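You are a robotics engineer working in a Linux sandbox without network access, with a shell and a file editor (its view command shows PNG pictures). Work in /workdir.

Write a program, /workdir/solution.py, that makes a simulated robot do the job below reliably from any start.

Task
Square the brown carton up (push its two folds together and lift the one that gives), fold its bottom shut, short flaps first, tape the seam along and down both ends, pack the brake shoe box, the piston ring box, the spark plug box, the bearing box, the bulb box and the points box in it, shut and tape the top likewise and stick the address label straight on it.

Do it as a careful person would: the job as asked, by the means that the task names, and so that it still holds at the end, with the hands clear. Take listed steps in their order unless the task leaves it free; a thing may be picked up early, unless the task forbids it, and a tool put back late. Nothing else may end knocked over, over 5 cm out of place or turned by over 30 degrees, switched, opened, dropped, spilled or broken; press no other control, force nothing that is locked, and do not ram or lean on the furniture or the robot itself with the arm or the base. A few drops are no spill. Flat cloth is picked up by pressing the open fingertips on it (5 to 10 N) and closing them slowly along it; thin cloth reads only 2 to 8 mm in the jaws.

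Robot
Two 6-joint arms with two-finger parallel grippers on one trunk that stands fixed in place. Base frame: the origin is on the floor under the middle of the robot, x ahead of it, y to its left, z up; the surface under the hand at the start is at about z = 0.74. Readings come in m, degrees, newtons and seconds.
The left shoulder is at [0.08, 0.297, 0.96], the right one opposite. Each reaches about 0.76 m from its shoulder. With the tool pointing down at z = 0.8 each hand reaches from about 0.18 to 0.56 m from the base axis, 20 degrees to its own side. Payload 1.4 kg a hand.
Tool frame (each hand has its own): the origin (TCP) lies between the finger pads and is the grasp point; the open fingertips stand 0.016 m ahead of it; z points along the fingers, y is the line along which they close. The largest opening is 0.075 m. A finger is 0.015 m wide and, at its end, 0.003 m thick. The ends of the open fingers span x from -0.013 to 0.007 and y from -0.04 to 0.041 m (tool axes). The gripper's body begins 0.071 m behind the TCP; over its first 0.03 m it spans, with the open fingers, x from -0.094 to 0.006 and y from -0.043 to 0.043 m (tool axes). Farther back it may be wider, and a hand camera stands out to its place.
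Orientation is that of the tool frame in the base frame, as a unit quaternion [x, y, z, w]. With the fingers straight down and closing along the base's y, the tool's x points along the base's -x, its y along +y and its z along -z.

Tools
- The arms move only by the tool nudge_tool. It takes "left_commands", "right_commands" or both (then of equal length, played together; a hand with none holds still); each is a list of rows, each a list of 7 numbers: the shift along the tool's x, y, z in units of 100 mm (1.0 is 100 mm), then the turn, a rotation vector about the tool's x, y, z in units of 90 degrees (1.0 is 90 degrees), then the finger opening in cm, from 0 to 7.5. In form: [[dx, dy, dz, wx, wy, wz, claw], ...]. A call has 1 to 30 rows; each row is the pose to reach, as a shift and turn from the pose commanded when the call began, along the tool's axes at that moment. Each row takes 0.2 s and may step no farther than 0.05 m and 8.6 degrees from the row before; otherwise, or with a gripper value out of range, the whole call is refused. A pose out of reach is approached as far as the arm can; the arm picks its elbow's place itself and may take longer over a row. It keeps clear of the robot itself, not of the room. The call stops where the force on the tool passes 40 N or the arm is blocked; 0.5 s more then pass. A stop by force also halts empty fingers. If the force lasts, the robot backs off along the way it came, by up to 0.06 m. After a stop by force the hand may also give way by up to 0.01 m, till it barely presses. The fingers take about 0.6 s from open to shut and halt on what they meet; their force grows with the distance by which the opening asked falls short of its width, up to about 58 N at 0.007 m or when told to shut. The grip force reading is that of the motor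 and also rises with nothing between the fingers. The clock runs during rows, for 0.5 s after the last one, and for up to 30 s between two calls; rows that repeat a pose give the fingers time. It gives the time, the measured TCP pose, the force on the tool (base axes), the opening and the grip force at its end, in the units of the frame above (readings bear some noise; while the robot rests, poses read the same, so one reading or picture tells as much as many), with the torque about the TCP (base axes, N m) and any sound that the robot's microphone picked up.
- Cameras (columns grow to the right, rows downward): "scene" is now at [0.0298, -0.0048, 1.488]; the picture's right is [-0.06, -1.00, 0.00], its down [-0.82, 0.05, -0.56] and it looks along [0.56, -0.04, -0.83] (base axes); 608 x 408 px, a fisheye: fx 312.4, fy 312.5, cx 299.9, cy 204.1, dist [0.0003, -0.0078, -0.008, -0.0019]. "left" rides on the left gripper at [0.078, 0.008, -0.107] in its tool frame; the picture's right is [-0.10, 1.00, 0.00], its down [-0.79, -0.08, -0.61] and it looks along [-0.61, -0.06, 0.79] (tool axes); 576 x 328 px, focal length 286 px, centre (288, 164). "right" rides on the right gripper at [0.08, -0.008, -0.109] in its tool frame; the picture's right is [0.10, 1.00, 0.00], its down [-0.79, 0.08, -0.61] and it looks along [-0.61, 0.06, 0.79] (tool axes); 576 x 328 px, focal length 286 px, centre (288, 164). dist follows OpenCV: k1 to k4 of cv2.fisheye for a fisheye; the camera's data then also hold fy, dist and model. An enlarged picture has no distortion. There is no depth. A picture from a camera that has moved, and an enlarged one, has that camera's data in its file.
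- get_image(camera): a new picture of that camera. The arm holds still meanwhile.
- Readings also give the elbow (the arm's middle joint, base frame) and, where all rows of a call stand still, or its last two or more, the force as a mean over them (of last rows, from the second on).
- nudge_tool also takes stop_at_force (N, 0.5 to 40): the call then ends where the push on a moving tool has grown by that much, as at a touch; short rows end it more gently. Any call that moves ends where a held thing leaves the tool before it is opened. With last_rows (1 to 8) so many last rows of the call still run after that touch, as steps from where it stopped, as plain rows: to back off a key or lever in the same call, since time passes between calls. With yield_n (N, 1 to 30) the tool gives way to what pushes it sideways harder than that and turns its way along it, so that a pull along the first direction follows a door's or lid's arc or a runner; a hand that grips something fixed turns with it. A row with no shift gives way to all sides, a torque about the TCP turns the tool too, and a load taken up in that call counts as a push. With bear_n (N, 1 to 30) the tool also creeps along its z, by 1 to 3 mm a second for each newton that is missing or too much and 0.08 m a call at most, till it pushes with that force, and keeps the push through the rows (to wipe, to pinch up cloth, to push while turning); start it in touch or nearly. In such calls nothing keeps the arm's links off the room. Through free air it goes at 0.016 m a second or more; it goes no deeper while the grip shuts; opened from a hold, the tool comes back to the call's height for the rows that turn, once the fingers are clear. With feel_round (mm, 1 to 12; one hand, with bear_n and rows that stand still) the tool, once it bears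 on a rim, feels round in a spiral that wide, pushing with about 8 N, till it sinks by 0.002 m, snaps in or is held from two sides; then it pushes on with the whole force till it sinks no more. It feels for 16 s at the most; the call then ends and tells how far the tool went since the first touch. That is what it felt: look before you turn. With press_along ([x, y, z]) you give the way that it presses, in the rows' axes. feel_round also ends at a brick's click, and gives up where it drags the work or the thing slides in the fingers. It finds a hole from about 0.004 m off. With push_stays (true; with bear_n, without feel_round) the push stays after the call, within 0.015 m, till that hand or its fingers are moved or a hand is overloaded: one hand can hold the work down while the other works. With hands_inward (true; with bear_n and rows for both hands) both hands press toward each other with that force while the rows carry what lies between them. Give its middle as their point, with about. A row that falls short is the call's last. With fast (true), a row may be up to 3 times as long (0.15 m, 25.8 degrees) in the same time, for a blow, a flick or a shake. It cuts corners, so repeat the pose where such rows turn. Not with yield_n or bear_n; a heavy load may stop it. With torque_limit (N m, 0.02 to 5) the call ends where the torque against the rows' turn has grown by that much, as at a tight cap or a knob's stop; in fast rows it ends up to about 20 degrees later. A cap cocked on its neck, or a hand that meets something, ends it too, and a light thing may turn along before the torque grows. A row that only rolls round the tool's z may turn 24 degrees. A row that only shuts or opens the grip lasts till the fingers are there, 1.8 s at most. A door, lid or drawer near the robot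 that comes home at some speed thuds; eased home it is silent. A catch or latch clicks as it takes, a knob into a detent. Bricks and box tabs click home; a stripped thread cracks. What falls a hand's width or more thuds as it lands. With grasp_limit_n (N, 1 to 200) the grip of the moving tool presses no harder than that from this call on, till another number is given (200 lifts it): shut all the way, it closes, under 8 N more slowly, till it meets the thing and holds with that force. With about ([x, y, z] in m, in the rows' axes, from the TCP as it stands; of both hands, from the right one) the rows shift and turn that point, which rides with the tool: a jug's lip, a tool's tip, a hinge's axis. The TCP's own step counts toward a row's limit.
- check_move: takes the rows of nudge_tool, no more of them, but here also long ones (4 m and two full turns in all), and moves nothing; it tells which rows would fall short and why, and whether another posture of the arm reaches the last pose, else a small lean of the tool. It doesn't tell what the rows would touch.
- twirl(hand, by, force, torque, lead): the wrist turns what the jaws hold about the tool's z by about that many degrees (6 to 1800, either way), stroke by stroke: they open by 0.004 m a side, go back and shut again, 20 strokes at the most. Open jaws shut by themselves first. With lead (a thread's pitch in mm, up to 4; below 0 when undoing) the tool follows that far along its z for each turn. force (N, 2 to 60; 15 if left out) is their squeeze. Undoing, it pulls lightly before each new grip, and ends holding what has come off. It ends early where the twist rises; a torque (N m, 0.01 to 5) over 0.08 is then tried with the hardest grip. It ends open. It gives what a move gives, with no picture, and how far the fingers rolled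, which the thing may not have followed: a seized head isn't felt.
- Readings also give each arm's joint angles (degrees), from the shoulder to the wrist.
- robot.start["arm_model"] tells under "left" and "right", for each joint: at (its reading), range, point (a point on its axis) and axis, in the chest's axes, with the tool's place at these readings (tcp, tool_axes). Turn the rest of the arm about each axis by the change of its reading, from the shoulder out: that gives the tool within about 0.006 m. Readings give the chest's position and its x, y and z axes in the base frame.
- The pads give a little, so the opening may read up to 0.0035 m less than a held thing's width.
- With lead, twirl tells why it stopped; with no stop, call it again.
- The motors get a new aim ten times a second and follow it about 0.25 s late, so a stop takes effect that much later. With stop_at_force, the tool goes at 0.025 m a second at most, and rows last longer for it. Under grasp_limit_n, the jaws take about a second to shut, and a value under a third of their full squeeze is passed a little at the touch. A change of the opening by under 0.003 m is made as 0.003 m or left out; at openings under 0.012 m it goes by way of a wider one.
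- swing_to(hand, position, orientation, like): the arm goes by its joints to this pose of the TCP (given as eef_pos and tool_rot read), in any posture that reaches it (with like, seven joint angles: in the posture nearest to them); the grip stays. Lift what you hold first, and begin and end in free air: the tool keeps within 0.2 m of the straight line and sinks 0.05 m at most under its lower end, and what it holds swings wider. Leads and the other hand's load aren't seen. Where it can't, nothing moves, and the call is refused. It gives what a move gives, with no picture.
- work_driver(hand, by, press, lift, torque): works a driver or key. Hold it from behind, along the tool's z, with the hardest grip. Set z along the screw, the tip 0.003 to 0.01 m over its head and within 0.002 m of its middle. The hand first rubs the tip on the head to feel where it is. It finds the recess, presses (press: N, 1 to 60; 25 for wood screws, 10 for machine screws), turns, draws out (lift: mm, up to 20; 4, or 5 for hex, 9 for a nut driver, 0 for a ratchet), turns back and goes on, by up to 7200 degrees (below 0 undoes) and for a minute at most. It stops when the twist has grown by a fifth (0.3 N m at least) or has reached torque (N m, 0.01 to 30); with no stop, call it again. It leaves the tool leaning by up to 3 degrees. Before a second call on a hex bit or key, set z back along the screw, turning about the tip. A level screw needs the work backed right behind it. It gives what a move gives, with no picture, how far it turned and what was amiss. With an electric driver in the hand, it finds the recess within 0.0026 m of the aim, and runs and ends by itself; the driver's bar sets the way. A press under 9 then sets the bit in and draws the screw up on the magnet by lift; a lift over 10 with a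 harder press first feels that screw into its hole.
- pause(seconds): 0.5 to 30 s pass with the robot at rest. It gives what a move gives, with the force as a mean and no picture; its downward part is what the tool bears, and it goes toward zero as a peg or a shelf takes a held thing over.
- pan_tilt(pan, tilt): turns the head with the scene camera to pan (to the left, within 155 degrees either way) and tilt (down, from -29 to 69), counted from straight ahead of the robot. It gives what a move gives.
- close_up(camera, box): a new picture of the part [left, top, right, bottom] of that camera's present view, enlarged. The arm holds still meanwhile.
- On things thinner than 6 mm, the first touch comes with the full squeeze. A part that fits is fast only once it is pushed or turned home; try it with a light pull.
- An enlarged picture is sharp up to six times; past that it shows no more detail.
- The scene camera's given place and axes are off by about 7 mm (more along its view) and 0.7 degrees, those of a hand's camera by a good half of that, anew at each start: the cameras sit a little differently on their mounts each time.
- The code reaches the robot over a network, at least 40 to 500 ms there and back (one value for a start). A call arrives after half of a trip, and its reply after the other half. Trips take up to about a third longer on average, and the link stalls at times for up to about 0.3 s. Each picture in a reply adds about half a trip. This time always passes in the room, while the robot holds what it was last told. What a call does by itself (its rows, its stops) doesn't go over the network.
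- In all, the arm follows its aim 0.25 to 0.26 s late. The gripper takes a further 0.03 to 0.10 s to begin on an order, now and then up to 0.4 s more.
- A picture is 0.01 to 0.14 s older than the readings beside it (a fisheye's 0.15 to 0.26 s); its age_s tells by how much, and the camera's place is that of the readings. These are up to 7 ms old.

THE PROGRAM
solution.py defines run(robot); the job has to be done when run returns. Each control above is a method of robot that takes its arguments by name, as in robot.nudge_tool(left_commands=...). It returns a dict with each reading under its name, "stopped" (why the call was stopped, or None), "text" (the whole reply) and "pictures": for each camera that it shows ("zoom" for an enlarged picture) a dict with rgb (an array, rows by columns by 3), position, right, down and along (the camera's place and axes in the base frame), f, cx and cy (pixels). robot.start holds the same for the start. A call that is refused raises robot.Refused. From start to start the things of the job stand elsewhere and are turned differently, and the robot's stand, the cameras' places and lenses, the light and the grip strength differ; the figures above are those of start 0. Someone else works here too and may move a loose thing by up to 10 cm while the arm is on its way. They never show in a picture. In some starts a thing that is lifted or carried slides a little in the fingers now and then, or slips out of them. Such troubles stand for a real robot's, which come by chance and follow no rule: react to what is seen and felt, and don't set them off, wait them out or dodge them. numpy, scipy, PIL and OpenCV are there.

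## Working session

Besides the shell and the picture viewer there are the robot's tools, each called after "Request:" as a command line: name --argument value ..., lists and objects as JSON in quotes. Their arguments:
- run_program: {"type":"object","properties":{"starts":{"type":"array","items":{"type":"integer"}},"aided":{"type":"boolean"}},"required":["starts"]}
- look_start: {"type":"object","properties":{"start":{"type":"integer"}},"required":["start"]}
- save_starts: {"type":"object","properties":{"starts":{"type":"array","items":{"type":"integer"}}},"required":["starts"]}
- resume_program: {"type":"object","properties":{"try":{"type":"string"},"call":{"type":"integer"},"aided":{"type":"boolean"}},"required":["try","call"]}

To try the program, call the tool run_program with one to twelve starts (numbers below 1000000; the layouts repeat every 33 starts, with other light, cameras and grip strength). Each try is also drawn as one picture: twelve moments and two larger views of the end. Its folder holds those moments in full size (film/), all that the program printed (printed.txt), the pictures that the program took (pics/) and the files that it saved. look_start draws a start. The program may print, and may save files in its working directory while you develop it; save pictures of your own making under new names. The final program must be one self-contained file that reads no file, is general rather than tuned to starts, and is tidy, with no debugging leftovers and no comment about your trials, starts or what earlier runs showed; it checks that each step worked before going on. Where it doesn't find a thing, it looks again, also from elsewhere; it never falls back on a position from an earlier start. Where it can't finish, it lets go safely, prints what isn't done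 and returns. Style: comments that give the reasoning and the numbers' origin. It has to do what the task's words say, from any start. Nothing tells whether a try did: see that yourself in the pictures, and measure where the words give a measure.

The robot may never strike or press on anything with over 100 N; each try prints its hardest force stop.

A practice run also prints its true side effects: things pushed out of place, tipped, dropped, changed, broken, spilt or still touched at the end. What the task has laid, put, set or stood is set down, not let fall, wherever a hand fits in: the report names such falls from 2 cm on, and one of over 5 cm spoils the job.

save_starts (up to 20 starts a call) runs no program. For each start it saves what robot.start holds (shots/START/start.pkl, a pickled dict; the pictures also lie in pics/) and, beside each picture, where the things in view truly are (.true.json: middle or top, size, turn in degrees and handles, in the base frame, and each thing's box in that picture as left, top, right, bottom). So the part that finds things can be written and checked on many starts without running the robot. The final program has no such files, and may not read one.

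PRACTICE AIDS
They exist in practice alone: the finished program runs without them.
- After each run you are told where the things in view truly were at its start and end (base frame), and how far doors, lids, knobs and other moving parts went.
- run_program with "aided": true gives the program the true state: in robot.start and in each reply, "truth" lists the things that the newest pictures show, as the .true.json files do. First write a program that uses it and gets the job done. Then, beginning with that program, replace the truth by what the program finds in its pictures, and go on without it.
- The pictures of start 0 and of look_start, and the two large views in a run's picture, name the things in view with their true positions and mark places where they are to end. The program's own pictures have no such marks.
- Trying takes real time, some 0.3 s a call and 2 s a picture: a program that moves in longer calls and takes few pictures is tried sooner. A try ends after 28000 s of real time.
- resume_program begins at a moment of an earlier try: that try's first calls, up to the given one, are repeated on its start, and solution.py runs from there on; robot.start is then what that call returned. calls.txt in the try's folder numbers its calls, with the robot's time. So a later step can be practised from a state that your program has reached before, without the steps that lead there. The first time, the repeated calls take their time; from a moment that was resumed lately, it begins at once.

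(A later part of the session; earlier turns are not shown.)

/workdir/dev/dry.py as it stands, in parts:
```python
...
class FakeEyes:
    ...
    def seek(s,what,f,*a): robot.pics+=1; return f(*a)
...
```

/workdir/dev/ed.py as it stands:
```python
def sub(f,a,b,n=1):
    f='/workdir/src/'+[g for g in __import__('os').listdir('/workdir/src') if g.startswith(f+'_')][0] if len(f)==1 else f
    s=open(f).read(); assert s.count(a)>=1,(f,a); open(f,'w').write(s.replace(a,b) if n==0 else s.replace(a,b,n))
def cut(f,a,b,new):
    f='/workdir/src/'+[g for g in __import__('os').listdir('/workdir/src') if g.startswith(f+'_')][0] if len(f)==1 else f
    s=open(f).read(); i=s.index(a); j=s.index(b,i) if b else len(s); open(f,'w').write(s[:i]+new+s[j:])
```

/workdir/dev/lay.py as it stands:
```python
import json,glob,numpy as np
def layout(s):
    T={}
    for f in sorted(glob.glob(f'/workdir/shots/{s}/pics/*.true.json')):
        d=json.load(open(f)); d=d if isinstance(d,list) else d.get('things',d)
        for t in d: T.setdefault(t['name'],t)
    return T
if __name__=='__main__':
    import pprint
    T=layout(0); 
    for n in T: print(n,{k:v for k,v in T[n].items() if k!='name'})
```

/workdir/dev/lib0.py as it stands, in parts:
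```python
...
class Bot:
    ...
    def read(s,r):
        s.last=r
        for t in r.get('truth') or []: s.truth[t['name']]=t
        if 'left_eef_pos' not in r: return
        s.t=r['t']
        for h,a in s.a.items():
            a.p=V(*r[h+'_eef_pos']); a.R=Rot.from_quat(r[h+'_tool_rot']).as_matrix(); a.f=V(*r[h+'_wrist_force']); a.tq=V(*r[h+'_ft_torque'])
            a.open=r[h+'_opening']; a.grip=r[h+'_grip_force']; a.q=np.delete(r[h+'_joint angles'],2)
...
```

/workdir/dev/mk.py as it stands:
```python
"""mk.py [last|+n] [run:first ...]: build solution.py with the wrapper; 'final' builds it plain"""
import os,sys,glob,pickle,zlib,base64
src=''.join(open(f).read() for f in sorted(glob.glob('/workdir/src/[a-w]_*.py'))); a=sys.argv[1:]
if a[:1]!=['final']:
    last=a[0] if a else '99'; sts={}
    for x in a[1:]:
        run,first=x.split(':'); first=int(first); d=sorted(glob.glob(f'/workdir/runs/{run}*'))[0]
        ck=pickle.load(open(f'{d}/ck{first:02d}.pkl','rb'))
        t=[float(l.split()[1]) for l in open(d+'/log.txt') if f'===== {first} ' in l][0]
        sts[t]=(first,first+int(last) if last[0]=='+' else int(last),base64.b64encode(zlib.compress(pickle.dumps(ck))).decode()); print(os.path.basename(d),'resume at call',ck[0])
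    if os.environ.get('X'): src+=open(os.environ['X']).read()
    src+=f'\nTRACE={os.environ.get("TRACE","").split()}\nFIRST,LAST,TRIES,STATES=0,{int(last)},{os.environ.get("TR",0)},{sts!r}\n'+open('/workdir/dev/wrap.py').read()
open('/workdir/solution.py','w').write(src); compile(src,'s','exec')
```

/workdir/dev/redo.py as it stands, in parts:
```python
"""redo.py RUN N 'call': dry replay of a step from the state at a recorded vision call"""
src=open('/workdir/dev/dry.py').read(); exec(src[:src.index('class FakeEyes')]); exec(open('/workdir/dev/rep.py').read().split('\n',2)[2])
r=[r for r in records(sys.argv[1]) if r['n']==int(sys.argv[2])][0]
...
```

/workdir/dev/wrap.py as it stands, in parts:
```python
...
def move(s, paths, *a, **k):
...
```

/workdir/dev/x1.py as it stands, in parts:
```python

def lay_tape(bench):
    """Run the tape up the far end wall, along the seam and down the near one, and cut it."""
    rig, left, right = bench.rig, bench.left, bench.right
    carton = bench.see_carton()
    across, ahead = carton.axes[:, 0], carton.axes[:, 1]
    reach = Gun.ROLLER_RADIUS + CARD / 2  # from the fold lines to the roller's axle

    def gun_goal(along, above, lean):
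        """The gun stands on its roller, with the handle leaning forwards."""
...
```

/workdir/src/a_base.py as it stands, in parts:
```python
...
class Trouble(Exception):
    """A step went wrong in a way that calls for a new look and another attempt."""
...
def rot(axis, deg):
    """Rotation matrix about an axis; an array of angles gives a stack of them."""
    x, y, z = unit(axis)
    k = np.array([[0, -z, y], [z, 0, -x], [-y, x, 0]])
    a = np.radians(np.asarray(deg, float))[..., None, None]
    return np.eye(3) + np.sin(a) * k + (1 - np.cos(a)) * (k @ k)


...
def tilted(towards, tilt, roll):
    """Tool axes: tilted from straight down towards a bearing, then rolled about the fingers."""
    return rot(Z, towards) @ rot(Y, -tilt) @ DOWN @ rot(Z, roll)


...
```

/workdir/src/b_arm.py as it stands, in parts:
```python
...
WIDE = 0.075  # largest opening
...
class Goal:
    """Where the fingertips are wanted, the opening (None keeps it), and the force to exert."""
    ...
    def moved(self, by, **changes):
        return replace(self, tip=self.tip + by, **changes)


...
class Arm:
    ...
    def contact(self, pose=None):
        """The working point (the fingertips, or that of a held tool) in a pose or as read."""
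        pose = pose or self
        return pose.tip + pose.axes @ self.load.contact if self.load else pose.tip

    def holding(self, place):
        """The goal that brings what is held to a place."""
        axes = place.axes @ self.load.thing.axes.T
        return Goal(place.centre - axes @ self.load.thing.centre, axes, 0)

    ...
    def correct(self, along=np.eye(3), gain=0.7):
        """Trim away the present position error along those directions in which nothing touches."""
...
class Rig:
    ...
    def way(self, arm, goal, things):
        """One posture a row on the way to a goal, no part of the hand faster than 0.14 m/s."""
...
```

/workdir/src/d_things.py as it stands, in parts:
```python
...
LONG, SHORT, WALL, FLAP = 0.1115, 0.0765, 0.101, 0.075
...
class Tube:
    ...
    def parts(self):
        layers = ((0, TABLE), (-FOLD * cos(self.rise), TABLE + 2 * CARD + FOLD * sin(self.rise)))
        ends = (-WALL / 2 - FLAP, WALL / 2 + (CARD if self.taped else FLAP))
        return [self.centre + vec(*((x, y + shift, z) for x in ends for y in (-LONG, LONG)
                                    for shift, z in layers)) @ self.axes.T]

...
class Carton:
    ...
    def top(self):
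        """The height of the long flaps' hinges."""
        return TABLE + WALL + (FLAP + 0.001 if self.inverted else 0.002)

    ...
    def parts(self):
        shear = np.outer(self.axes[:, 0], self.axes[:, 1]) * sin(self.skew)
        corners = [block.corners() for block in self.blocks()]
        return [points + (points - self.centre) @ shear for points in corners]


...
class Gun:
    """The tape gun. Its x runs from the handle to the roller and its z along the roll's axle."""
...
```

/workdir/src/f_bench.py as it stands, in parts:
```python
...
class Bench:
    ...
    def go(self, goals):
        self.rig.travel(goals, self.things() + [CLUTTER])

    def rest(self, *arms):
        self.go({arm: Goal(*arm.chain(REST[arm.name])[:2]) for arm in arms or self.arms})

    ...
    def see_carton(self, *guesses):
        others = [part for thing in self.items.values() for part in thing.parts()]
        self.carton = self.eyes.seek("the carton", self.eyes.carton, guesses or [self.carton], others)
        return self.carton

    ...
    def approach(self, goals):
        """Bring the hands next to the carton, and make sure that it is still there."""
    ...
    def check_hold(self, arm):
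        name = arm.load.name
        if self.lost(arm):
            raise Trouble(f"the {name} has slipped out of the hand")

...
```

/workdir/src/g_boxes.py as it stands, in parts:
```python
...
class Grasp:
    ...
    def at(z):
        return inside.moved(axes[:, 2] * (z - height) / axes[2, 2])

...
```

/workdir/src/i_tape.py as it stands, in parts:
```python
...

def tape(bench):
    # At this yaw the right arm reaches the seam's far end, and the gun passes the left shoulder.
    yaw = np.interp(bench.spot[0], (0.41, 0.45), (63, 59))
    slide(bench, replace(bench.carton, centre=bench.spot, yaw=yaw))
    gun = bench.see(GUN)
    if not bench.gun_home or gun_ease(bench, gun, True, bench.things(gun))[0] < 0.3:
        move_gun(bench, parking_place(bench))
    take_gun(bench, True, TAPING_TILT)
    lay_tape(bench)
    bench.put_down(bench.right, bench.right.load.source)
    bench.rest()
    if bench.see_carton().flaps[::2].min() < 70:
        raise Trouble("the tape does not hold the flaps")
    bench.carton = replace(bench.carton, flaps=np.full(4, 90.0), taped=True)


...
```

View /workdir/v/m.png

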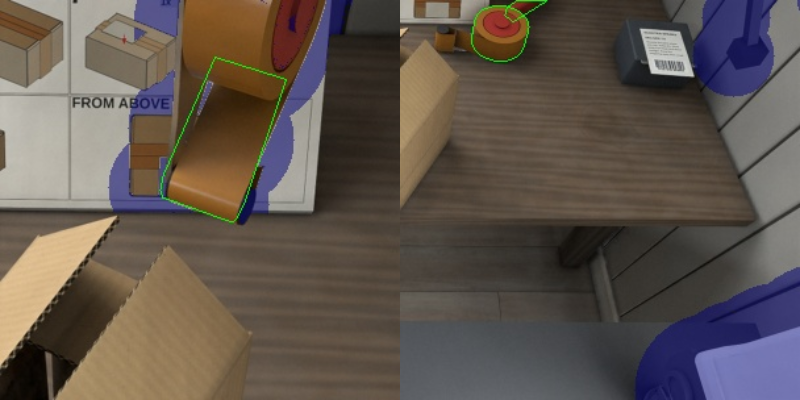

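```bash
cd /workdir/dev; cat > s_.py <<'E'
exec(open('/workdir/dev/ed.py').read())
cut('i','def lay_tape','def tape(bench)','''class Seam:
    """Taping one seam, from its far end (on the right) to its near one. Places are those of the
    roller's axle: along the seam from its middle, and above the hinges.

    The tape takes only under more than 3 N, and parts where it is not pressed on for 4 cm. Along
    the seam the arm gives by 17 mm a newton, so a roller that was pressed round a corner would
    shoot ahead. It is therefore pressed on up to each corner, lifted round it and pressed on again.
    """

    ON_WALL, ON_TOP = 5.5, 7  # N; downwards, more of the push is lost to friction in the joints
    RADIUS = Gun.ROLLER_RADIUS

    def __init__(self, bench):
        self.rig, self.arm, self.carton = bench.rig, bench.right, bench.carton
        self.along = self.above = None  # as last read
        self.start = self.top = None  # as read with the roller on the far wall, and on the top
        self.whole = True

    def goal(self, along, above, lean=0):
        """The gun stands on its roller, with the handle leaning forwards."""
        axes = self.carton.axes @ rot(X, -lean) @ np.column_stack([-Z, -Y, -X])
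        return self.arm.holding(Gun(self.carton.at(0, along, above) - axes @ Gun.ROLLER, axes))

    def roll(self, along, above, lean=0, forward=0, down=0, step=0.006, hold=0):
        arm, (across, ahead, _) = self.arm, self.carton.axes.T
        free = [across] + [ahead] * (not forward) + [Z] * (not down)
        arm.trim = sum(direction * (direction @ arm.trim) for direction in free)
        goal = replace(self.goal(along, above, lean), push=forward * ahead - down * Z)
        self.rig.move({arm: goal}, step=step, turn=3, hold=hold)
        _, self.along, self.above = (arm.contact() - self.carton.at(0, 0, 0)) @ self.carton.axes
        if not down or self.above > above - 0.01:  # or else it has dropped over the edge
            arm.correct(free, gain=0.5)

    def hover(self, along, above, lean=0):
        for _ in range(4):
            self.roll(along, above, lean, step=0.012, hold=1)
            if max(abs(self.along - along), abs(self.above - above)) < 0.004:
                break

    def listen(self, may_snap=False):
        """Tape that sticks is heard to rip off the roll, and to snap if it parts."""
        heard, self.rig.heard = self.rig.heard, []
        self.whole &= "rip" in heard and (may_snap or "snap" not in heard)

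    def feel(self):
        """The roller's place is in doubt by up to 2 cm. So it runs up the far wall, too lightly
        for the tape to take, until the wall gives out."""
        self.roll(-LONG - 0.045, -0.03, step=0.015, hold=1)
        self.start = -LONG - self.RADIUS
        for _ in range(2):
            self.roll(self.start, -0.028, forward=1.6, hold=2)
            self.start = self.along
        for above in np.arange(-0.018, 0.045, 0.004):
            self.roll(self.start, above, forward=1.6)
            if (over := min(self.along - self.start, self.RADIUS)) > 0.004:
                corner = self.above - np.sqrt(over * (2 * self.RADIUS - over))
                self.top = corner + 0.003 + self.RADIUS  # the long flaps lie on the wall's edge
                return
        raise Trouble("the roller does not find the carton's edge")

    def up_far_wall(self):
        """Each end is 0.045 long: just short of the end that comes up from the other seam."""
        level = self.top - self.RADIUS
        self.roll(self.start - 0.01, self.above)
        self.hover(self.start - 0.008, level - 0.042)
        self.rig.heard = []
        self.roll(self.start, level - 0.042, forward=self.ON_WALL, hold=2)
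        for depth in (0.034, 0.026, 0.019, 0.013, 0.011):
            if self.above < level - 0.015:
                self.roll(self.start, level - depth, forward=self.ON_WALL)
        self.listen(may_snap=True)

    def to_middle(self):
        self.roll(self.start - 0.003, self.above)
        self.hover(self.start - 0.003, self.top + 0.01)
        self.hover(self.start + 0.022, self.top + 0.008)
        self.roll(self.start + 0.023, self.top, down=self.ON_TOP, hold=1)
        for along in np.linspace(self.start + 0.04, 0, 4):
            self.top = self.above
            self.roll(along, self.top, np.interp(along, (-0.1, 0), (0, 5)), down=self.ON_TOP)
        self.listen()

    def over_near_edge(self):
        """The handle leans ever farther forwards, so that the roller can reach down the near wall;
        at 54 degrees the side plate would lift it off the top. For the edge it feels its way."""
        last = self.start + 2 * LONG - 0.015
        for along in (*np.linspace(0.015, last, 5), *np.arange(last + 0.005, last + 0.07, 0.005)):
            self.roll(along, self.top, min(43, 5 + 38 * along / last),
                      down=self.ON_TOP if along <= last else self.ON_WALL)
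            if self.above < self.top - 0.01:
                break
            if along <= last and self.above > self.top - 0.004:
                self.top = self.above
        self.listen()

    def down_near_wall(self):
        level = self.top - self.RADIUS
        self.hover(self.along + 0.003, level - 0.013, 46)
        self.roll(self.along, level - 0.013, 48, forward=-self.ON_WALL, hold=1)
        end = self.along
        self.roll(end, level - 0.03, 54, forward=-self.ON_WALL, step=0.004)
        self.listen()
        for depth in (0.039, 0.044, 0.046):
            if self.above > level - 0.042:
                self.roll(end, level - depth, 54, forward=-self.ON_WALL, step=0.004)
        for away in np.arange(0.004, 0.13, 0.02):  # drawn away by 0.1, the tape is cut
            self.roll(end + away, level - 0.048 + 0.3 * away, 54 - 300 * away)
        self.whole &= "snap" in self.rig.heard


def lay_tape(bench):
    """Run the tape up the far end wall, along the seam and down the near one, and cut it."""
    rig, left, right = bench.rig, bench.left, bench.right
    carton = bench.see_carton()
    seam = Seam(bench)

    def straddle(along, above, jaws, force=0):
        return Goal(carton.at(0, along, 0.003 + above), carton.axes @ tilted(-90, 42, 0), jaws,
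                    -force * Z)

    def steady(out, above, force=0):
        return Goal(carton.at(0.052 + out, 0.03, 0.003 + above), tilted(-85, 49, -118), 0, -force * Z)

    bench.go({right: seam.goal(-LONG - 0.05, 0.035)})
    bench.check_hold(right)
    gripped = right.load
    held = bench.eyes.seek("the tape gun", bench.eyes.held_gun, right, gripped.thing)
    right.load = replace(gripped, thing=held, contact=held.at(Gun.ROLLER))
    # The open left hand straddles the seam and presses both long flaps shut.
    bench.approach({left: straddle(0.06, 0.08, WIDE)})
    rig.move({left: [straddle(0.06, 0.05, WIDE), straddle(0.06, 0, WIDE, 10)]}, step=0.008, hold=2)
    rig.move({left: straddle(0.06, 0, 0.035, 14)}, hold=5)
    bench.carton = replace(carton, flaps=np.full(4, 90.0))
    seam.feel()
    seam.up_far_wall()
    seam.to_middle()
    # The tape now holds the flaps; the left hand moves aside and holds the carton instead.
    rig.move({left: [straddle(0.06, 0, 0.035), straddle(0.11, 0.04, 0.035)]}, step=0.012)
    rig.move({left: straddle(0.11, 0.04, 0).moved(0.08 * carton.axes[:, 0])})
    bench.go({left: steady(0.02, 0.04)})
    rig.move({left: [steady(0, 0), steady(0, 0, 17)]}, step=0.008)
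    seam.over_near_edge()
    seam.down_near_wall()
    rig.move({left: [steady(0, 0.005), steady(0.06, 0.05)]}, step=0.012)
    seam.roll(LONG + 0.1, 0.06, 10, step=0.02)
    right.load = gripped
    bench.rest(left)
    if not seam.whole:
        raise Trouble("the tape has not been laid in one piece")


''')
E
python s_.py; cat dry.py | head -80
```

```text
exec(open('base.py').read())
from lay import layout
import traceback
STIFFNESS=STIFFNESS*1e6
def quat(R): return Rotation.from_matrix(R).as_quat()
class Robot:
    class Refused(Exception): pass
    def __init__(s):
        s.P={'left':(vec(.2994,.2535,.9553),DOWN,.075),'right':(vec(.272,-.022,.956),DOWN,.075)}; s.t=0; s.calls=0; s.pics=0; s.start=s.reply(); s.hook=None
    def reply(s):
        r=dict(stopped=None,text='heard: rip',t=s.t)
        for h,(p,R,o) in s.P.items(): r[h+'_eef_pos']=p; r[h+'_tool_rot']=quat(R); r[h+'_opening']=o
        return r
    def pause(s,seconds): s.t+=seconds; return s.reply()
    def nudge_tool(s,left_commands=None,right_commands=None,**k):
        C={h:np.array(c) for h,c in(('left',left_commands),('right',right_commands)) if c}; P0=dict(s.P); s.calls+=1
        for i in range(len(next(iter(C.values())))):
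            for h,c in C.items():
                p,R,_=P0[h]; n=(p+R@c[i,:3]*.1,R@turned(c[i,3:6]*90),c[i,6]/100)
                assert norm(n[0]-s.P[h][0])<.05 and norm(turn_between(n[1],s.P[h][1]))<8.6,(h,i,norm(n[0]-s.P[h][0]))
                s.P[h]=n[:2]+(max(n[2],W.get(h,0)),)
            s.t+=.2; s.hook(C)
        s.t+=.7; return s.reply()
W={}; LASTN=[0]
class FakeEyes:
    def __init__(s,rig): s.head={'position':vec(.03,0,1.488)}; s.edge,s.wall=EDGE,WALLY; s.card=lying((EDGE+.6,WALLY+.55),0,vec(.1,.2,.17))
    def seek(s,what,f,*a): robot.pics+=1; return f(*a)
    def balance(s): return True
    def room(s): return True
    def carton(s,g,o=()): return g[0] if bench.carton else TUBE
    def gun(s,near): return bench.items.get(GUN,GUN0)
    def held_gun(s,a,h): return h
    def label(s,near,h,size=0):
        held=bench.right.load and bench.right.load.name==LABEL
        if held: s.taken=True
        taken=getattr(s,'taken',False)
        if h==LABEL_HEIGHT: return None if taken else LABEL0
        return Block(label_spot(bench.carton,0,0),rot(Z,bench.carton.yaw+90),LABEL_HALF) if taken and not held else None
    def boxes(s,names,c): return {n:BX[n] for n in names}
    def box(s,n,g,c): robot.pics+=1; return g
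    def clutter(s,k): return [lying((EDGE+.22,WALLY+1.08+.1),0,vec(.18,.1,.025))]
    def fingertip(s,arm):
        robot.pics+=1
        class V:
            def remount(s,m): pass
            def project(s,t): return vec(0,0)
            def scale(s,t): return 1
        return V(),vec(0,0)
Eyes=FakeEyes
_lift,_lg,_sv,_cal,_pd,_tb,_tu=Bench.lift,Bench.let_go,Arm.solve,calibrate,Bench.put_down,take_box,turn_box
def lift(b,arm,load,f): LASTN[0]=load.name; W[arm.name]=load.width-.002; _lift(b,arm,load,f)
def let_go(b,arm,o): W.pop(arm.name,0); _lg(b,arm,o)
def put_down(b,arm,t): NOTE.append('>%.2f,%.2f'%tuple(t.centre[:2])); _pd(b,arm,t)
Bench.lift,Bench.let_go,Bench.put_down=lift,let_go,put_down
def calibrate(b):
    if not os.environ.get('C'): return
    _cal(b)
    for a in b.arms: a.calibrate(np.zeros(6),np.zeros(3))
def take_box(b,arm,name,g): NOTE.append('%s:%s(%d,%d%s)'%(arm.name[0],name[:3],g.tilt,g.inset*1e3,',l%d,s%d'%(g.lean,g.skew) if g.lean or g.skew else '')); _tb(b,arm,name,g)
def turn_box(b,name):
    r=_tu(b,name); NOTE.append(('TURN ' if r else 'STUCK ')+name[:3]); return r
_tt=touch_table
def touch_table(b,a,x):
    r=_tt(b,a,x)
    if not r: NOTE.append('notouch')
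    return r
def solve(s,tip,axes):
    q=_sv(s,tip,axes); t,a=s.chain(q)[:2]; l=norm(turn_between(a,axes))
    if l>M.get('lean',(2,))[0]: M['lean']=(round(l),s.name,tip.round(2).tolist(),'miss %.0f'%(norm(t-tip)*1e3))
    return q
Arm.solve=solve
def hook(C):
    S={}
    for a in bench.arms:
        p,R,o=robot.P[a.name]; S[a]=a.spheres(a.inverse(p+R[:,2]*.016,R),round(o,3))
    G={'arms':apart(S[bench.left],S[bench.right]).min()}
    for a in bench.arms:
        if a.name in C:
            for n,t in [('wall',bench.fixtures[0])]+list(zip(('card','clutter'),bench.fixtures[1:]))+[('feeder',bench.feeder)]*bool(bench.feeder)+[(n[:3] if n!=GUN else 'gun',b) for n,t in bench.items.items() for b in t.blocks() if not(a.load and a.load.name==n or W.get(a.name) and n==LASTN[0])]:
                G[a.name[0]+n]=min(G.get(a.name[0]+n,9),t.gap(S[a]).min())
```

```bash
cd /workdir/dev; python - <<'E'
exec(open('/workdir/dev/ed.py').read())
sub('/workdir/dev/dry.py','Arm.solve=solve\n','''Arm.solve=solve
_roll=Seam.roll
def roll(s,along,above,lean=0,forward=0,down=0,**k):
    _roll(s,along,above,lean,forward,down,**k)
    if forward==1.6 and above>0.009: s.along+=0.006
    if down and along>0.12: s.above-=0.015
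    if along>0.22: s.rig.heard.append('snap')
Seam.roll=roll
''')
E
Q=1 python dry.py 2 5 7 2>&1 | tail -8 | cut -c1-300; TR=1 python mk.py +1 093_start38:6
```

```text
   making room  {'lpoi': -0.012} l:pis(-2,22) >0.38,0.38 l:spa(-2,40) >0.40,0.29 l:poi(46,14) >0.55,0.33
   folding the long bottom flaps  {'arms': 0.005}
   taping the bottom  {'arms': 0.007} >0.43,-0.35 >0.43,-0.35
   packing the boxes  {'lean': (13, 'left', [0.39, 0.1, 0.96], 'miss 0')} l:spa(20,22) l:bul(10,20) l:poi(20,18) l:bra(38,40) >0.44,0.29 l:bra(10,26) l:bea(0,20) l:pis(0,20)
   folding the long top flaps  {'arms': 0.005}
   taping the top  {'arms': 0.008} >0.43,-0.35
   sticking on the label  {'rfeeder': -0.036, 'lean': (8, 'right', [0.31, -0.04, 0.89], 'miss 0')}
   putting the tape gun back  {} >0.59,-0.35
093_start38 resume at call 259
```

Request:
resume_program --try "093_start38" --call 259 --aided true

```text
start 38: the program ran to its end; ended at 767 s after 113 calls; force stops 0; side effects: none; picture: runs/098_start38/film.png
truly, at the start (base frame, m): brake shoe box middle [0.629, 0.398, 0.758], turned 78.0 degrees; brown carton inside top [0.438, 0.046, 0.818], turned -111.0 degrees; piston ring box middle [0.698, 0.112, 0.749], turned 132.0 degrees; spark plug box middle [0.458, 0.372, 0.753], turned 19.0 degrees; bearing box middle [0.36, 0.402, 0.751], turned -19.0 degrees; bulb box middle [0.34, 0.277, 0.759], turned -109.0 degrees; points box middle [0.635, 0.245, 0.752], turned 132.0 degrees; address label middle [0.598, -0.497, 0.815], turned -92.0 degrees; brown carton back bottom flap middle [0.343, -0.079, 0.751], turned to 0.0 degrees (shut 90.0, open 0.0); brown carton front bottom flap middle [0.397, 0.061, 0.742], turned to 0.0 degrees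 (shut 90.0, open 0.0); brown carton back wall middle [0.426, -0.11, 0.751], turned to 178.0 degrees (shut 90.0, open 0.0); brown carton left bottom flap middle [0.413, 0.093, 0.748], turned to 0.0 degrees (shut 90.0, open 0.0); brown carton left wall middle [0.492, 0.062, 0.748], turned to 2.0 degrees (shut 90.0, open 0.0); brown carton back top flap middle [0.509, -0.142, 0.751], turned to 0.0 degrees (shut 90.0, open 0.0); brown carton front top flap middle [0.562, -0.002, 0.742], turned to 0.0 degrees (shut 90.0, open 0.0); brown carton left top flap middle [0.571, 0.032, 0.748], turned to 0.0 degrees (shut 90.0, open 0.0)
truly, at the end (base frame, m): brown carton middle [0.384, -0.044, 0.866], turned -24.0 degrees; brake shoe box middle [0.629, 0.398, 0.758], turned 78.0 degrees; brown carton inside top [0.415, 0.026, 0.911], turned -24.0 degrees; piston ring box middle [0.35, 0.316, 0.749], turned -107.0 degrees; spark plug box middle [0.458, 0.372, 0.753], turned 19.0 degrees; bearing box middle [0.36, 0.402, 0.751], turned -19.0 degrees; bulb box middle [0.439, 0.449, 0.759], turned -152.0 degrees; points box middle [0.635, 0.245, 0.752], turned 132.0 degrees; address label middle [0.598, -0.497, 0.815], turned -92.0 degrees; brown carton right bottom flap middle [0.486, -0.004, 0.913], turned to 90.0 degrees (shut 90.0, open 0.0); brown carton front bottom flap middle [0.4, -0.009, 0.917], turned to 90.3 degrees (shut 90.0, open 0.0); red tape gun middle [0.367, -0.282, 0.769], turned -63.0 degrees; brown carton right wall middle [0.521, -0.02, 0.866], turned to 87.5 degrees (shut 90.0, open 0.0); brown carton back bottom flap middle [0.436, 0.059, 0.917], turned to 90.3 degrees (shut 90.0, open 0.0); brown carton back wall middle [0.452, 0.094, 0.866], turned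 to 92.5 degrees (shut 90.0, open 0.0); steel plate middle [0.443, 0.59, 0.753], turned -80.0 degrees
truly, parts that move: brown carton back bottom flap turns from 90 (shut) to 0 (open) degrees: 0 at the start, 0 to 90.3 on the way, 90.3 at the end; brown carton front bottom flap turns from 90 (shut) to 0 (open) degrees: 0 at the start, 0 to 90.4 on the way, 90.3 at the end; brown carton back wall turns from 90 (shut) to 0 (open) degrees: 178 at the start, 92.5 to 178 on the way, 92.5 at the end; brown carton left bottom flap turns from 90 (shut) to 0 (open) degrees: 0 at the start, 0 to 93.3 on the way, 93.3 at the end; brown carton left wall turns from 90 (shut) to 0 (open) degrees: 2 at the start, 2 to 87.5 on the way, 87.5 at the end; brown carton back top flap turns from 90 (shut) to 0 (open) degrees: 0 at the start, 0 to 2.3 on the way, 1.4 at the end; brown carton front top flap turns from 90 (shut) to 0 (open) degrees: 0 at the start, 0 to 0.7 on the way, 0.7 at the end; brown carton left top flap turns from 90 (shut) to 0 (open) degrees: 0 at the start, 0 to 0 on the way, 0 at the end
calls 372 t 766.5 real 278
```

```bash
cd /workdir/dev; python tp.py 098; grep PRINT ../runs/098*/log.txt | head -3
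```

```text
0 n291 step6 y66 sk-2 heldT [-4 0 1] [-0 0 3] 1 1 L -157,-39 -124,-31R -124,-31 -124,-21 -124,-15 -124,-11 -124,-5 -124,-1 -123,3 -120,8 -119,14 -131,24x5 -130,-36 -120,-40R -120,-37 -120,-23R -119,-13R -119,-4 -125,-1 -129,39 -127,32 -104,22 -104,23 -102,14R -95,14 -63,14R -33,14R -2,14R L 19,14R 35,14R 51,13R 72,13x-4R 85,13x-5R 86,13 93,13 97,13R 102,13 110,13 127,-8x-6 138,-8x7 135,-14 132,-17 132,-15 119,-8x-7R 118,-22x4R 119,-34 119,-41R 119,-44 125,-49 140,-51x-7 162,-41 183,-31 204,-25 223,-18S 244,-10 L 212,62x5 -158,-118x-430 -156,-123x-432 -156,-124x-431 -160,-140x-430 -158,-143x-432 -158,-147x-429 -33,-98x-287
```

```bash
cd /workdir/dev; python - <<'E'
exec(open('/workdir/dev/ed.py').read())
sub('i','self.roll(self.start, -0.028, forward=1.6, hold=2)','self.roll(self.start, -0.028, forward=1.6, step=0.0025, hold=2)')
sub('i','level - 0.013, 46','level - 0.014, 46'); sub('i','level - 0.013, 48','level - 0.014, 48')
E
python mk.py; cat ../src/g_boxes.py ../src/j_label.py
```

```text
# ------------------------------------------------------------------------------------------ boxes

@dataclass
class Berth:
    """A box's place in the carton and how it is held for it.

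    The hand fits into the carton only upright and in its near half, and its camera stops it 4 cm
    above the floor. So a box is taken by its near end with the fingers tilted forwards: with the
    hand upright again, its far end reaches down to the floor.
    """

    along: float  # where along the carton
    lean: float  # of the hand towards the nearer end wall, to keep its body off it
    floor: float  # the height of what it is put on, above the carton's floor
    tilt: float  # of the fingers when they take it
    height: float  # of the fingertips above its underside
    inset: float  # of the fingertips from its near end


# The low boxes go to the ends and the stack to the middle, which leaves the short flaps room to be
# bent in past level.
BERTHS = {
    "spark plug box": Berth(-0.077, -18, 0, 20, 0.013, 0.022),
    "points box": Berth(0.075, 18, 0, 20, 0.011, 0.018),
    "brake shoe box": Berth(-0.032, 0, 0, 10, 0.019, 0.026),
    "bulb box": Berth(0.026, 0, 0, 10, 0.021, 0.02),
    "bearing box": Berth(0, 0, 0.038, 0, 0.009, 0.02),
    "piston ring box": Berth(0, 0, 0.06, 0, 0.007, 0.02),
}
BOX_GRIP = 20  # N: holds the heaviest box by its end, and dents none


@dataclass
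class Grasp:
    """A way to take a box across its y, or with arrays for fields, many ways."""

    box: Block
    tilt: float  # of the fingers, towards the box's x
    inset: float
    height: float
    lean: float = 0.0  # the jaws may be out of level and askew; shutting, they bring the box round
    skew: float = 0.0

    @property
    def jaws(self):
        return min(WIDE, 2 * self.box.half[1] + 0.024)

    def pose(self):
        box, inset, height = self.box, np.array(self.inset)[..., None], np.array(self.height)[..., None]
        return (box.centre + (inset - box.half[0]) * box.axes[..., 0] + (height - box.half[2]) * Z,
                box.axes @ rot(Z, self.skew) @ rot(X, self.lean) @ rot(Y, -self.tilt) @ DOWN)

    def ease(self, bench, arm, things):
        return bench.ease_from_above(arm, *self.pose(), things, self.jaws)

    def pick(self, index):
        return replace(self, **{key: value[index] for key, value in vars(self).items()
                                if isinstance(value, np.ndarray)})


def facings(box):
    """The box with its x along each way from which the jaws can span it."""
    turns = [Block(box.centre, box.axes @ rot(Z, 90 * k), box.half[[k % 2, 1 - k % 2, 2]])
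             for k in range(4)]
    return [turn for turn in turns if 2 * turn.half[1] < WIDE - 0.015]


def packing_grasp(bench, name, box, things):
    """The left hand's grasp for putting a box in its berth, or None if it lies awkwardly."""
    berth, found = BERTHS[name], [(0.6, None)]
    tilts = np.arange(-5.0, min(berth.tilt + 21, 31), 5)
    for facing in facings(box):
        if facing.half[0] >= facing.half[1] and facing.axes[0, 0] > -0.3:
            grasps = Grasp(facing, tilts, berth.inset, berth.height)
            ease = grasps.ease(bench, bench.left, things)
            merit = np.minimum(ease, 1.1) - 0.01 * abs(tilts - berth.tilt) * (ease > 0.9)
            found.append((merit.max(), grasps.pick(merit.argmax())))
    return max(found, key=lambda f: f[0])[1]


def carrying_grasps(bench, box, things):
    """The plainest grasp for each arm, facing and tilt, the best first."""
    found = []
    for arm, facing in product(bench.arms, facings(box)):
        half = facing.half
        # Tilted beyond 50 degrees for reach, the hand has to stay high, or its camera would touch.
        tilt, depth = np.c_[grid(range(-10, 51, 4), half[2:]),
                            grid(range(52, 59, 2), {half[2], 0.009, 0.0065})]
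        k, inset, lean, skew = grid(range(len(tilt)), (0.009, 0.014, 0.022, min(half[0], 0.04)),
                                    (-16, -7, 0, 7, 16), (-20, -10, 0, 10, 20))
        tilt, depth = tilt[k.astype(int)], depth[k.astype(int)]
        grasps = Grasp(facing, tilt, inset, 0, lean, skew)
        rise = grasps.jaws / 2 * abs(sin(lean))
        grasps.height = np.maximum(0.005 + 0.007 * abs(sin(tilt)) + rise, 2 * half[2] - depth)
        # How far below the box's top, and beyond its near end, the worse placed finger is.
        depth = 2 * half[2] - grasps.height - rise
        overlap = inset - half[1] * abs(sin(skew) / cos(skew))
        ease = grasps.ease(bench, arm, things)
        usable = (ease > 0.3) & (depth > 0.006) & (overlap > 0.008)
        merit = (np.minimum(ease, 1.2) - 0.006 * abs(tilt) - 0.02 * abs(lean) - 0.02 * abs(skew)
                 + np.minimum(overlap / half[0], 0.7) + np.minimum(depth / 0.01, 1)
                 - 0.2 * (half[0] < half[1]))
        for low in range(-10, 59, 12):
            if (group := np.flatnonzero(usable & (tilt >= low) & (tilt < low + 12))).size:
                best = group[merit[group].argmax()]
                found.append((merit[best], arm, grasps.pick(best)))
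    return sorted(found, key=lambda f: -f[0])


def take_box(bench, arm, name, grasp):
    rig, box, goal = bench.rig, grasp.box, Goal(*grasp.pose(), grasp.jaws)
    bench.descend(arm, name, goal)
    if grasp.inset < 0.015:  # so little of it between the pads may not bear it: draw it nearer first
        rig.grip(arm, 0, BOX_GRIP)
        goal, start, along = arm.aim, arm.tip, box.axes[:, 0]
        rig.move({arm: goal.moved(-0.017 * along)}, step=0.005, hold=1)
        box = replace(box, centre=box.centre + along * ((arm.tip - start) @ along))
        rig.grip(arm, grasp.jaws)
        rig.move({arm: replace(goal, jaws=None)}, step=0.005, hold=1)
    axes = (rot(Y, -grasp.tilt) @ DOWN).T
    centre = axes @ ((box.centre - arm.tip) @ box.axes * (1, 0, 1))  # the jaws centre it
    bench.lift(arm, Load(name, Block(centre, axes, box.half), box, 2 * box.half[1]), BOX_GRIP)


def free_places(bench, box, things, spacing):
    """A stack of places at which a box and the fingers beside it keep a spacing from all else."""
    edge, cell = bench.eyes.edge, 0.005
    xs, ys = np.arange(edge - 0.1, 0.85, cell), np.arange(-0.25, 0.8, cell)
    cells = grid(xs, ys, [TABLE + 0.004], [0]).T.reshape(len(xs), len(ys), 4)
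    room = np.min([thing.gap(cells) for thing in things] + [cells[..., 0] - edge + spacing], 0)
    x, y, yaw = grid(np.arange(edge + 0.04, 0.68, 0.015), np.arange(-0.1, 0.64, 0.015),
                     range(-105, 106, 15))
    centres, axes = np.c_[x, y, x * 0 + TABLE + box.half[2]], rot(Z, yaw)
    footprint = grid(np.linspace(-1, 1, 7), np.linspace(-1, 1, 5), [0]) * (box.half + 0.014 * Y)[:, None]
    covered = (centres[..., None] + axes @ footprint)[:, :2] - vec(xs[0], ys[0])[:, None]
    free = room[tuple(np.rint(covered / cell).astype(int).swapaxes(0, 1))].min(1) > spacing
    return Block(centres[free], axes[free], box.half)


def awkwardness(bench, place, zone):
    """How bad a place, or each of a stack, is for a box that the left hand is to pack: in metres
    from the best one, which is straight ahead of the left arm with the box pointing at it."""
    askew = bearing(place.axes[..., 0]) - bearing(place.centre - bench.left.base)
    askew = wrap(askew + 90 * (place.half[0] < place.half[1]), 90 if np.ptp(place.half[:2]) == 0 else 180)
    return (norm(place.centre[..., :2] - (0.42, 0.38)) + 0.001 * abs(askew)
            + 0.5 * intrudes(place, zone))


def intrudes(place, zone):
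    points = grid(np.linspace(-1, 1, 5), (-1, 0, 1), [0]).T * place.half
    points = place.centre[..., None, :] + points @ np.swapaxes(place.axes, -1, -2)
    spheres = np.concatenate([points, 0 * points[..., :1]], -1)
    return np.any([part.gap(spheres).min(-1) < 0 for part in zone], 0)


def carry_box(bench, name, zone, spacing):
    """Carry a box out of the zone to where it can be taken for packing, or else part of the way.
    False if no arm can make it lie better than it does."""
    box = bench.items[name]
    things = bench.things(box)
    later = bench.things(box, bench.carton) + packing_place(bench).blocks()

    def cost(place):
        return awkwardness(bench, place, zone) + 0.3 * (not packing_grasp(bench, name, place, later))

    bar, plan = cost(box) - 0.04, None
    grasps = carrying_grasps(bench, box, things)
    for merit, arm, grasp in grasps[:8]:
        handicap = 0.3 * (grasps[0][0] - merit)
        places = free_places(bench, grasp.box, things, spacing)
        rough = awkwardness(bench, places, zone) + handicap
        reached = slack(arm.inverse(*replace(grasp, box=places, lean=0, skew=0).pose())) > 8
        reached &= (norm(places.centre - box.centre) > 0.02) | (
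            abs(wrap(bearing(places.axes[..., 0]) - yaw_of(grasp.box))) > 14)  # worth the while
        order = [k for k in np.argsort(rough) if reached[k] and rough[k] < bar][:900]
        places = Block(places.centre[order], places.axes[order], places.half)
        ease = replace(grasp, box=places, lean=0, skew=0).ease(bench, arm, things)
        for k in np.flatnonzero(ease > min(0.7, grasp.height / 0.02))[:40]:
            place = Block(places.centre[k], places.axes[k], places.half)
            if rough[order[k]] < bar and (full := cost(place) + handicap) < bar:
                bar, plan = full, (arm, grasp, place)
    if plan:
        arm, grasp, place = plan
        take_box(bench, arm, name, grasp)
        bench.put_down(arm, place)
        if place.half[0] < place.half[1]:
            bench.items[name] = lying(place.centre, yaw_of(place) + 90, box.half)
    return bool(plan)


def turn_box(bench, name):
    """Push one end of a far box that lies crosswise, so that its other end swings towards the arm.
    Pushed at an end, a bar turns about the point 0.21 of its length past its middle."""
    box = bench.items[name]
    things, half = bench.things(box), box.half
    tilt, roll = grid(range(10, 71, 5), range(-90, 91, 30))
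    found = [(0.5, None, None)]
    for arm in bench.arms:
        out = bearing(box.centre - arm.base)
        askew = wrap(out - yaw_of(box), 180)
        if abs(askew) < 30 or half[0] < 0.03 or norm((box.centre - arm.base)[:2]) < 0.48:
            continue
        sense, pivot = np.sign(askew), box.centre - 0.42 * half[0] * heading(out - askew)
        yaws = out - np.linspace(askew, 15 * sense, 6)
        stages = [lying(pivot + 0.42 * half[0] * heading(yaw), yaw, half) for yaw in yaws]
        tips = [stage.centre + stage.axes @ vec(half[0] - 0.01, -sense * (half[1] + gap), 0.013 - half[2])
                for stage, gap in zip(stages[:1] + stages + stages[-1:], (0.02, *[0.002] * 6, 0.015))]
        axes = tilted(out, tilt, roll)
        ease = np.minimum(bench.ease_from_above(arm, tips[0], axes, things + [box], 0),
                          bench.ease_from_above(arm, tips[-2], axes, things, 0))
        merit = np.minimum(ease, 1.2) - 0.003 * tilt - 0.001 * abs(roll)
        if min(part.gap(stages[-1].points()).min() for part in bench.fixtures) > 0:
            found.append((merit.max(), arm, [Goal(tip, axes[merit.argmax()], 0) for tip in tips], stages))
    _, arm, path, *stages = max(found, key=lambda f: f[0])
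    if arm:
        bench.descend(arm, name, path[0])
        bench.rig.move({arm: path[1:]}, step=0.006)
        bench.items[name] = stages[0][-1]
        bench.rig.move({arm: path[-1].moved(0.07 * Z)})
    return bool(arm)


def shift_box(bench, name, zone, depth=2):
    """Make one move towards a better place for a box; False if there is none. If the hands can't
    get at it, first move one of those that lie before it."""
    box = bench.see(name)
    if (any(carry_box(bench, name, zone, spacing) for spacing in (0.019, 0.01))
            or turn_box(bench, name)):
        bench.rest()
        return bool(bench.see(name))
    out = bearing(box.centre - bench.left.base)
    lane = lying(box.centre - 0.07 * heading(out), out, vec(0.15, 0.085, 0.05))
    others = sorted((other for other in bench.boxes()
                     if depth and other != name and intrudes(bench.items[other], [lane])),
                    key=lambda other: norm(bench.items[other].centre - lane.centre))
    return any(shift_box(bench, other, zone + [lane], depth - 1) for other in others)


def packing_place(bench):
    """Where the carton stands for packing: near and a little to the left, for the left hand."""
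    return Carton(vec(max(0.39, bench.eyes.edge + 0.075), max(0.08, bench.spot[1]), 0), 0, inverted=False)


def squaring_place(bench):
    """Where the flat carton is squared: the right hand needs room between it and the gun."""
    return Tube(vec(bench.spot[0] + 0.025, max(0.02, beside_gun(bench) + 0.34), 0), 0, 0)


def make_room(bench):
    """Clear the boxes from where the carton will be squared and turned, and from behind there."""
    x, y = squaring_place(bench).centre[:2]
    left = packing_place(bench).centre[1] + 0.11
    zone = [lying((0.5, left - 0.4), 0, vec(0.4, 0.4, 0.05)),
            lying((x - 0.01, max(y + 0.19, left + 0.04) - 0.4), 0, vec(0.16, 0.4, 0.05)),
            lying((x + 0.045, y + 0.15), 0, vec(0.06, 0.1, 0.05))]  # the left hand lies low here
    # Boxes are put down 5 mm clear of the zone, so that one put a little short may stay.
    wider = [replace(part, half=part.half + 0.005) for part in zone]
    moves = dict.fromkeys(BOXES, 3)  # at worst the carton will push a box aside
    while amiss := [name for name in BOXES if moves[name] and intrudes(bench.items[name], zone)]:
        name = min(amiss, key=lambda name: norm(bench.items[name].centre - bench.left.base))
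        moves[name] = moves[name] - 1 if bench.attempt(shift_box, name, wider) else 0


def pack_box(bench, name, grasp):
    rig, arm, berth, carton = bench.rig, bench.left, BERTHS[name], bench.carton
    take_box(bench, arm, name, grasp)
    held = arm.load.thing
    axes = carton.axes @ rot(X, berth.lean) @ rot(Y, 3) @ DOWN
    # The box ends 10 mm from the near wall, and the hand's body as far from the far one.
    hangs = -(held.corners() @ axes[2]).min()
    height = max(TABLE + 2 * CARD + berth.floor + hangs, 0.785 + 0.0003 * abs(berth.lean))
    inside = Goal(carton.at(-0.038, berth.along, 0) * FLAT + height * Z, axes)
    clear = carton.top + FLAP + 0.015 + hangs

    def at(z):
        return inside.moved(axes[:, 2] * (z - height) / axes[2, 2])

    bench.approach({arm: at(clear)})
    bench.check_hold(arm)
    for z in np.linspace(clear, height, 4)[1:]:
        rig.move({arm: at(z)}, step=0.012, turn=4, hold=1)
        arm.correct([X, Y] if z < height + 0.01 else np.eye(3))
    bench.let_go(arm, arm.load.width + 0.007)
    rig.move({arm: at(clear)}, step=0.015)
    bench.rest(arm)


def pack_next(bench):
    """Pack a box that lies handy, or else make one lie so. The stack comes last."""
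    slide(bench, packing_place(bench))
    lowest = min(BERTHS[name].floor for name in bench.boxes())
    names = sorted((name for name in bench.boxes() if BERTHS[name].floor == lowest),
                   key=lambda name: norm(bench.items[name].centre - bench.left.base))

    def grasp(name):
        return packing_grasp(bench, name, bench.items[name], bench.things(bench.items[name]))

    name = next(filter(grasp, names), names[0])
    bench.see(name)
    if grasp(name):
        pack_box(bench, name, grasp(name))
    else:
        carton = bench.carton.blocks()[0]  # the carton hides what lies close behind it
        zone = [Block(carton.centre + 0.08 * X, carton.axes, carton.half + (0.1, 0.03, 0))]
        if not any(shift_box(bench, name, zone) for name in names):
            raise Trouble(f"the {name} can't be got at")


def pack(bench):
    for _ in range(4 * len(BOXES)):
        if not bench.boxes():
            return
        bench.attempt(pack_next)
    raise Trouble("the boxes don't come to hand")


# ------------------------------------------------------------------------------------------ label

LABEL_INSET = 0.04  # from the label's middle to the fingertips, on its free end
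LABEL_YAW = 105  # of the carton, so that the right hand can hold the label along the seam


def label_spot(carton, along, above):
    """A point over the half of the top that is to bear the label, the one nearer the right arm."""
    return carton.at(-0.028, along, above)


def take_label(bench):
    """Pinch the end that overhangs the feeder and draw the label off."""
    rig, arm, eyes = bench.rig, bench.right, bench.eyes
    slide(bench, replace(bench.carton, centre=bench.spot, yaw=LABEL_YAW))
    label = bench.label = eyes.seek("the label", eyes.label, bench.label.centre, LABEL_HEIGHT)
    inwards = label.axes[:, 0]
    tip = label.centre - LABEL_INSET * inwards
    # The jaws are above and below it, the fingers dipping by 30 degrees and swung aside for reach.
    swings = np.arange(-45, 11, 5.0)
    axes = label.axes @ rot(Y, 30) @ rot(Z, swings) @ frame(X, Z)
    ease = np.min([bench.ease(arm, tip + by, axes, bench.things(bench.feeder), 0.03) for by in
                   (0, -0.05 * inwards, 0.12 * Z - 0.1 * inwards)], 0)
    grasp = Goal(tip, axes[np.argmax(np.minimum(ease, 2) - 0.02 * abs(swings))], 0.022)
    bench.go({arm: grasp.moved(0.06 * Z - 0.05 * inwards, jaws=0.03)})
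    rig.move({arm: grasp.moved(-0.045 * inwards, jaws=0.03)}, step=0.015)
    rig.settle(arm)
    for back in (0, 0.006, 0.012):
        for _ in range(2):
            rig.move({arm: grasp.moved(-back * inwards)}, step=0.008, hold=1)
            arm.correct()
        rig.grip(arm, 0, 20)
        if arm.opening < 0.003:  # or else the jaws have the feeder's lip as well
            break
        rig.grip(arm, grasp.jaws)
    else:
        rig.move({arm: grasp.moved(-0.05 * inwards)}, step=0.008)
        raise Trouble("the label can't be taken without its feeder")
    arm.load = Load(LABEL, Block(0.03 * Z, grasp.axes.T @ label.axes, vec(0.055, 0.04, 0.03)))
    rig.move({arm: arm.aim.moved(0.12 * Z - 0.1 * inwards)}, step=0.008)
    bench.rest(arm)
    if eyes.label(label.centre, LABEL_HEIGHT):
        arm.load = None
        raise Trouble("the label has stayed on its feeder")


def on_label(carton, along, above, force=0):
    return Goal(label_spot(carton, along, above), tilted(-45, 45, -60), 0, -force * Z)


def lay_label(bench):
    """Lay the label on the top, its long side along the seam; the left hand pins it there."""
    rig, left, right, carton = bench.rig, bench.left, bench.right, bench.see_carton()
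    axes = rot(Z, carton.yaw - 90) @ right.load.thing.axes.T

    def lay(along, above):
        return Goal(label_spot(carton, along, above), axes)

    bench.approach({right: lay(0.025, 0.095)})
    # The free end droops and touches first; the hand comes down along the arc of the paper.
    rig.move({right: [lay(0.025, 0.07), lay(0.035, 0.05), lay(0.045, 0.025), lay(0.05, 0.01)]},
             step=0.008, hold=1)
    right.load = None
    try:
        bench.go({left: on_label(carton, -0.035, 0.05)})
        rig.move({left: [on_label(carton, -0.035, 0.003, force) for force in (0, 5)]},
                 step=0.01, hold=2)
    finally:
        bench.let_go(right, 0.01)
    rig.move({right: lay(0.085, 0.014)}, step=0.005)
    rig.move({right: lay(0.15, 0.05)}, step=0.012)
    bench.rest(right)
    rig.move({left: [on_label(carton, -0.035, above) for above in (0.003, 0.06)]}, step=0.01)
    bench.rest()


def stick_label(bench):
    """Take the label, lay it and press it on, going on from wherever an earlier go has left off."""
    rig, left, eyes = bench.rig, bench.left, bench.eyes
    if not bench.right.load and not eyes.label(bench.see_carton().centre, bench.carton.top + CARD):
        take_label(bench)
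    if bench.right.load:
        lay_label(bench)
    carton = bench.see_carton()
    label = eyes.seek("the label", eyes.label, carton.centre, carton.top + CARD)
    middle = (label.centre - carton.centre) @ carton.axes[:, 1]
    bench.approach({left: on_label(carton, middle, 0.05)})
    for along in middle + vec(0, 0.04, -0.04):  # spot by spot; wiping would drag the label along
        stages = ((0.02, 0), (0.003, 0), (0.003, 6))
        rig.move({left: [on_label(carton, along, *stage) for stage in stages]}, step=0.01, hold=2)
        rig.move({left: [on_label(carton, along, *stage) for stage in stages[1::-1]]}, step=0.01)
    rig.move({left: left.aim.moved(0.04 * Z)})
    bench.rest()
    label = eyes.seek("the label", eyes.label, carton.centre, carton.top + CARD)
    if abs(wrap(yaw_of(label) - carton.yaw, 90)) > 8:
        print("The label is not straight.")
```

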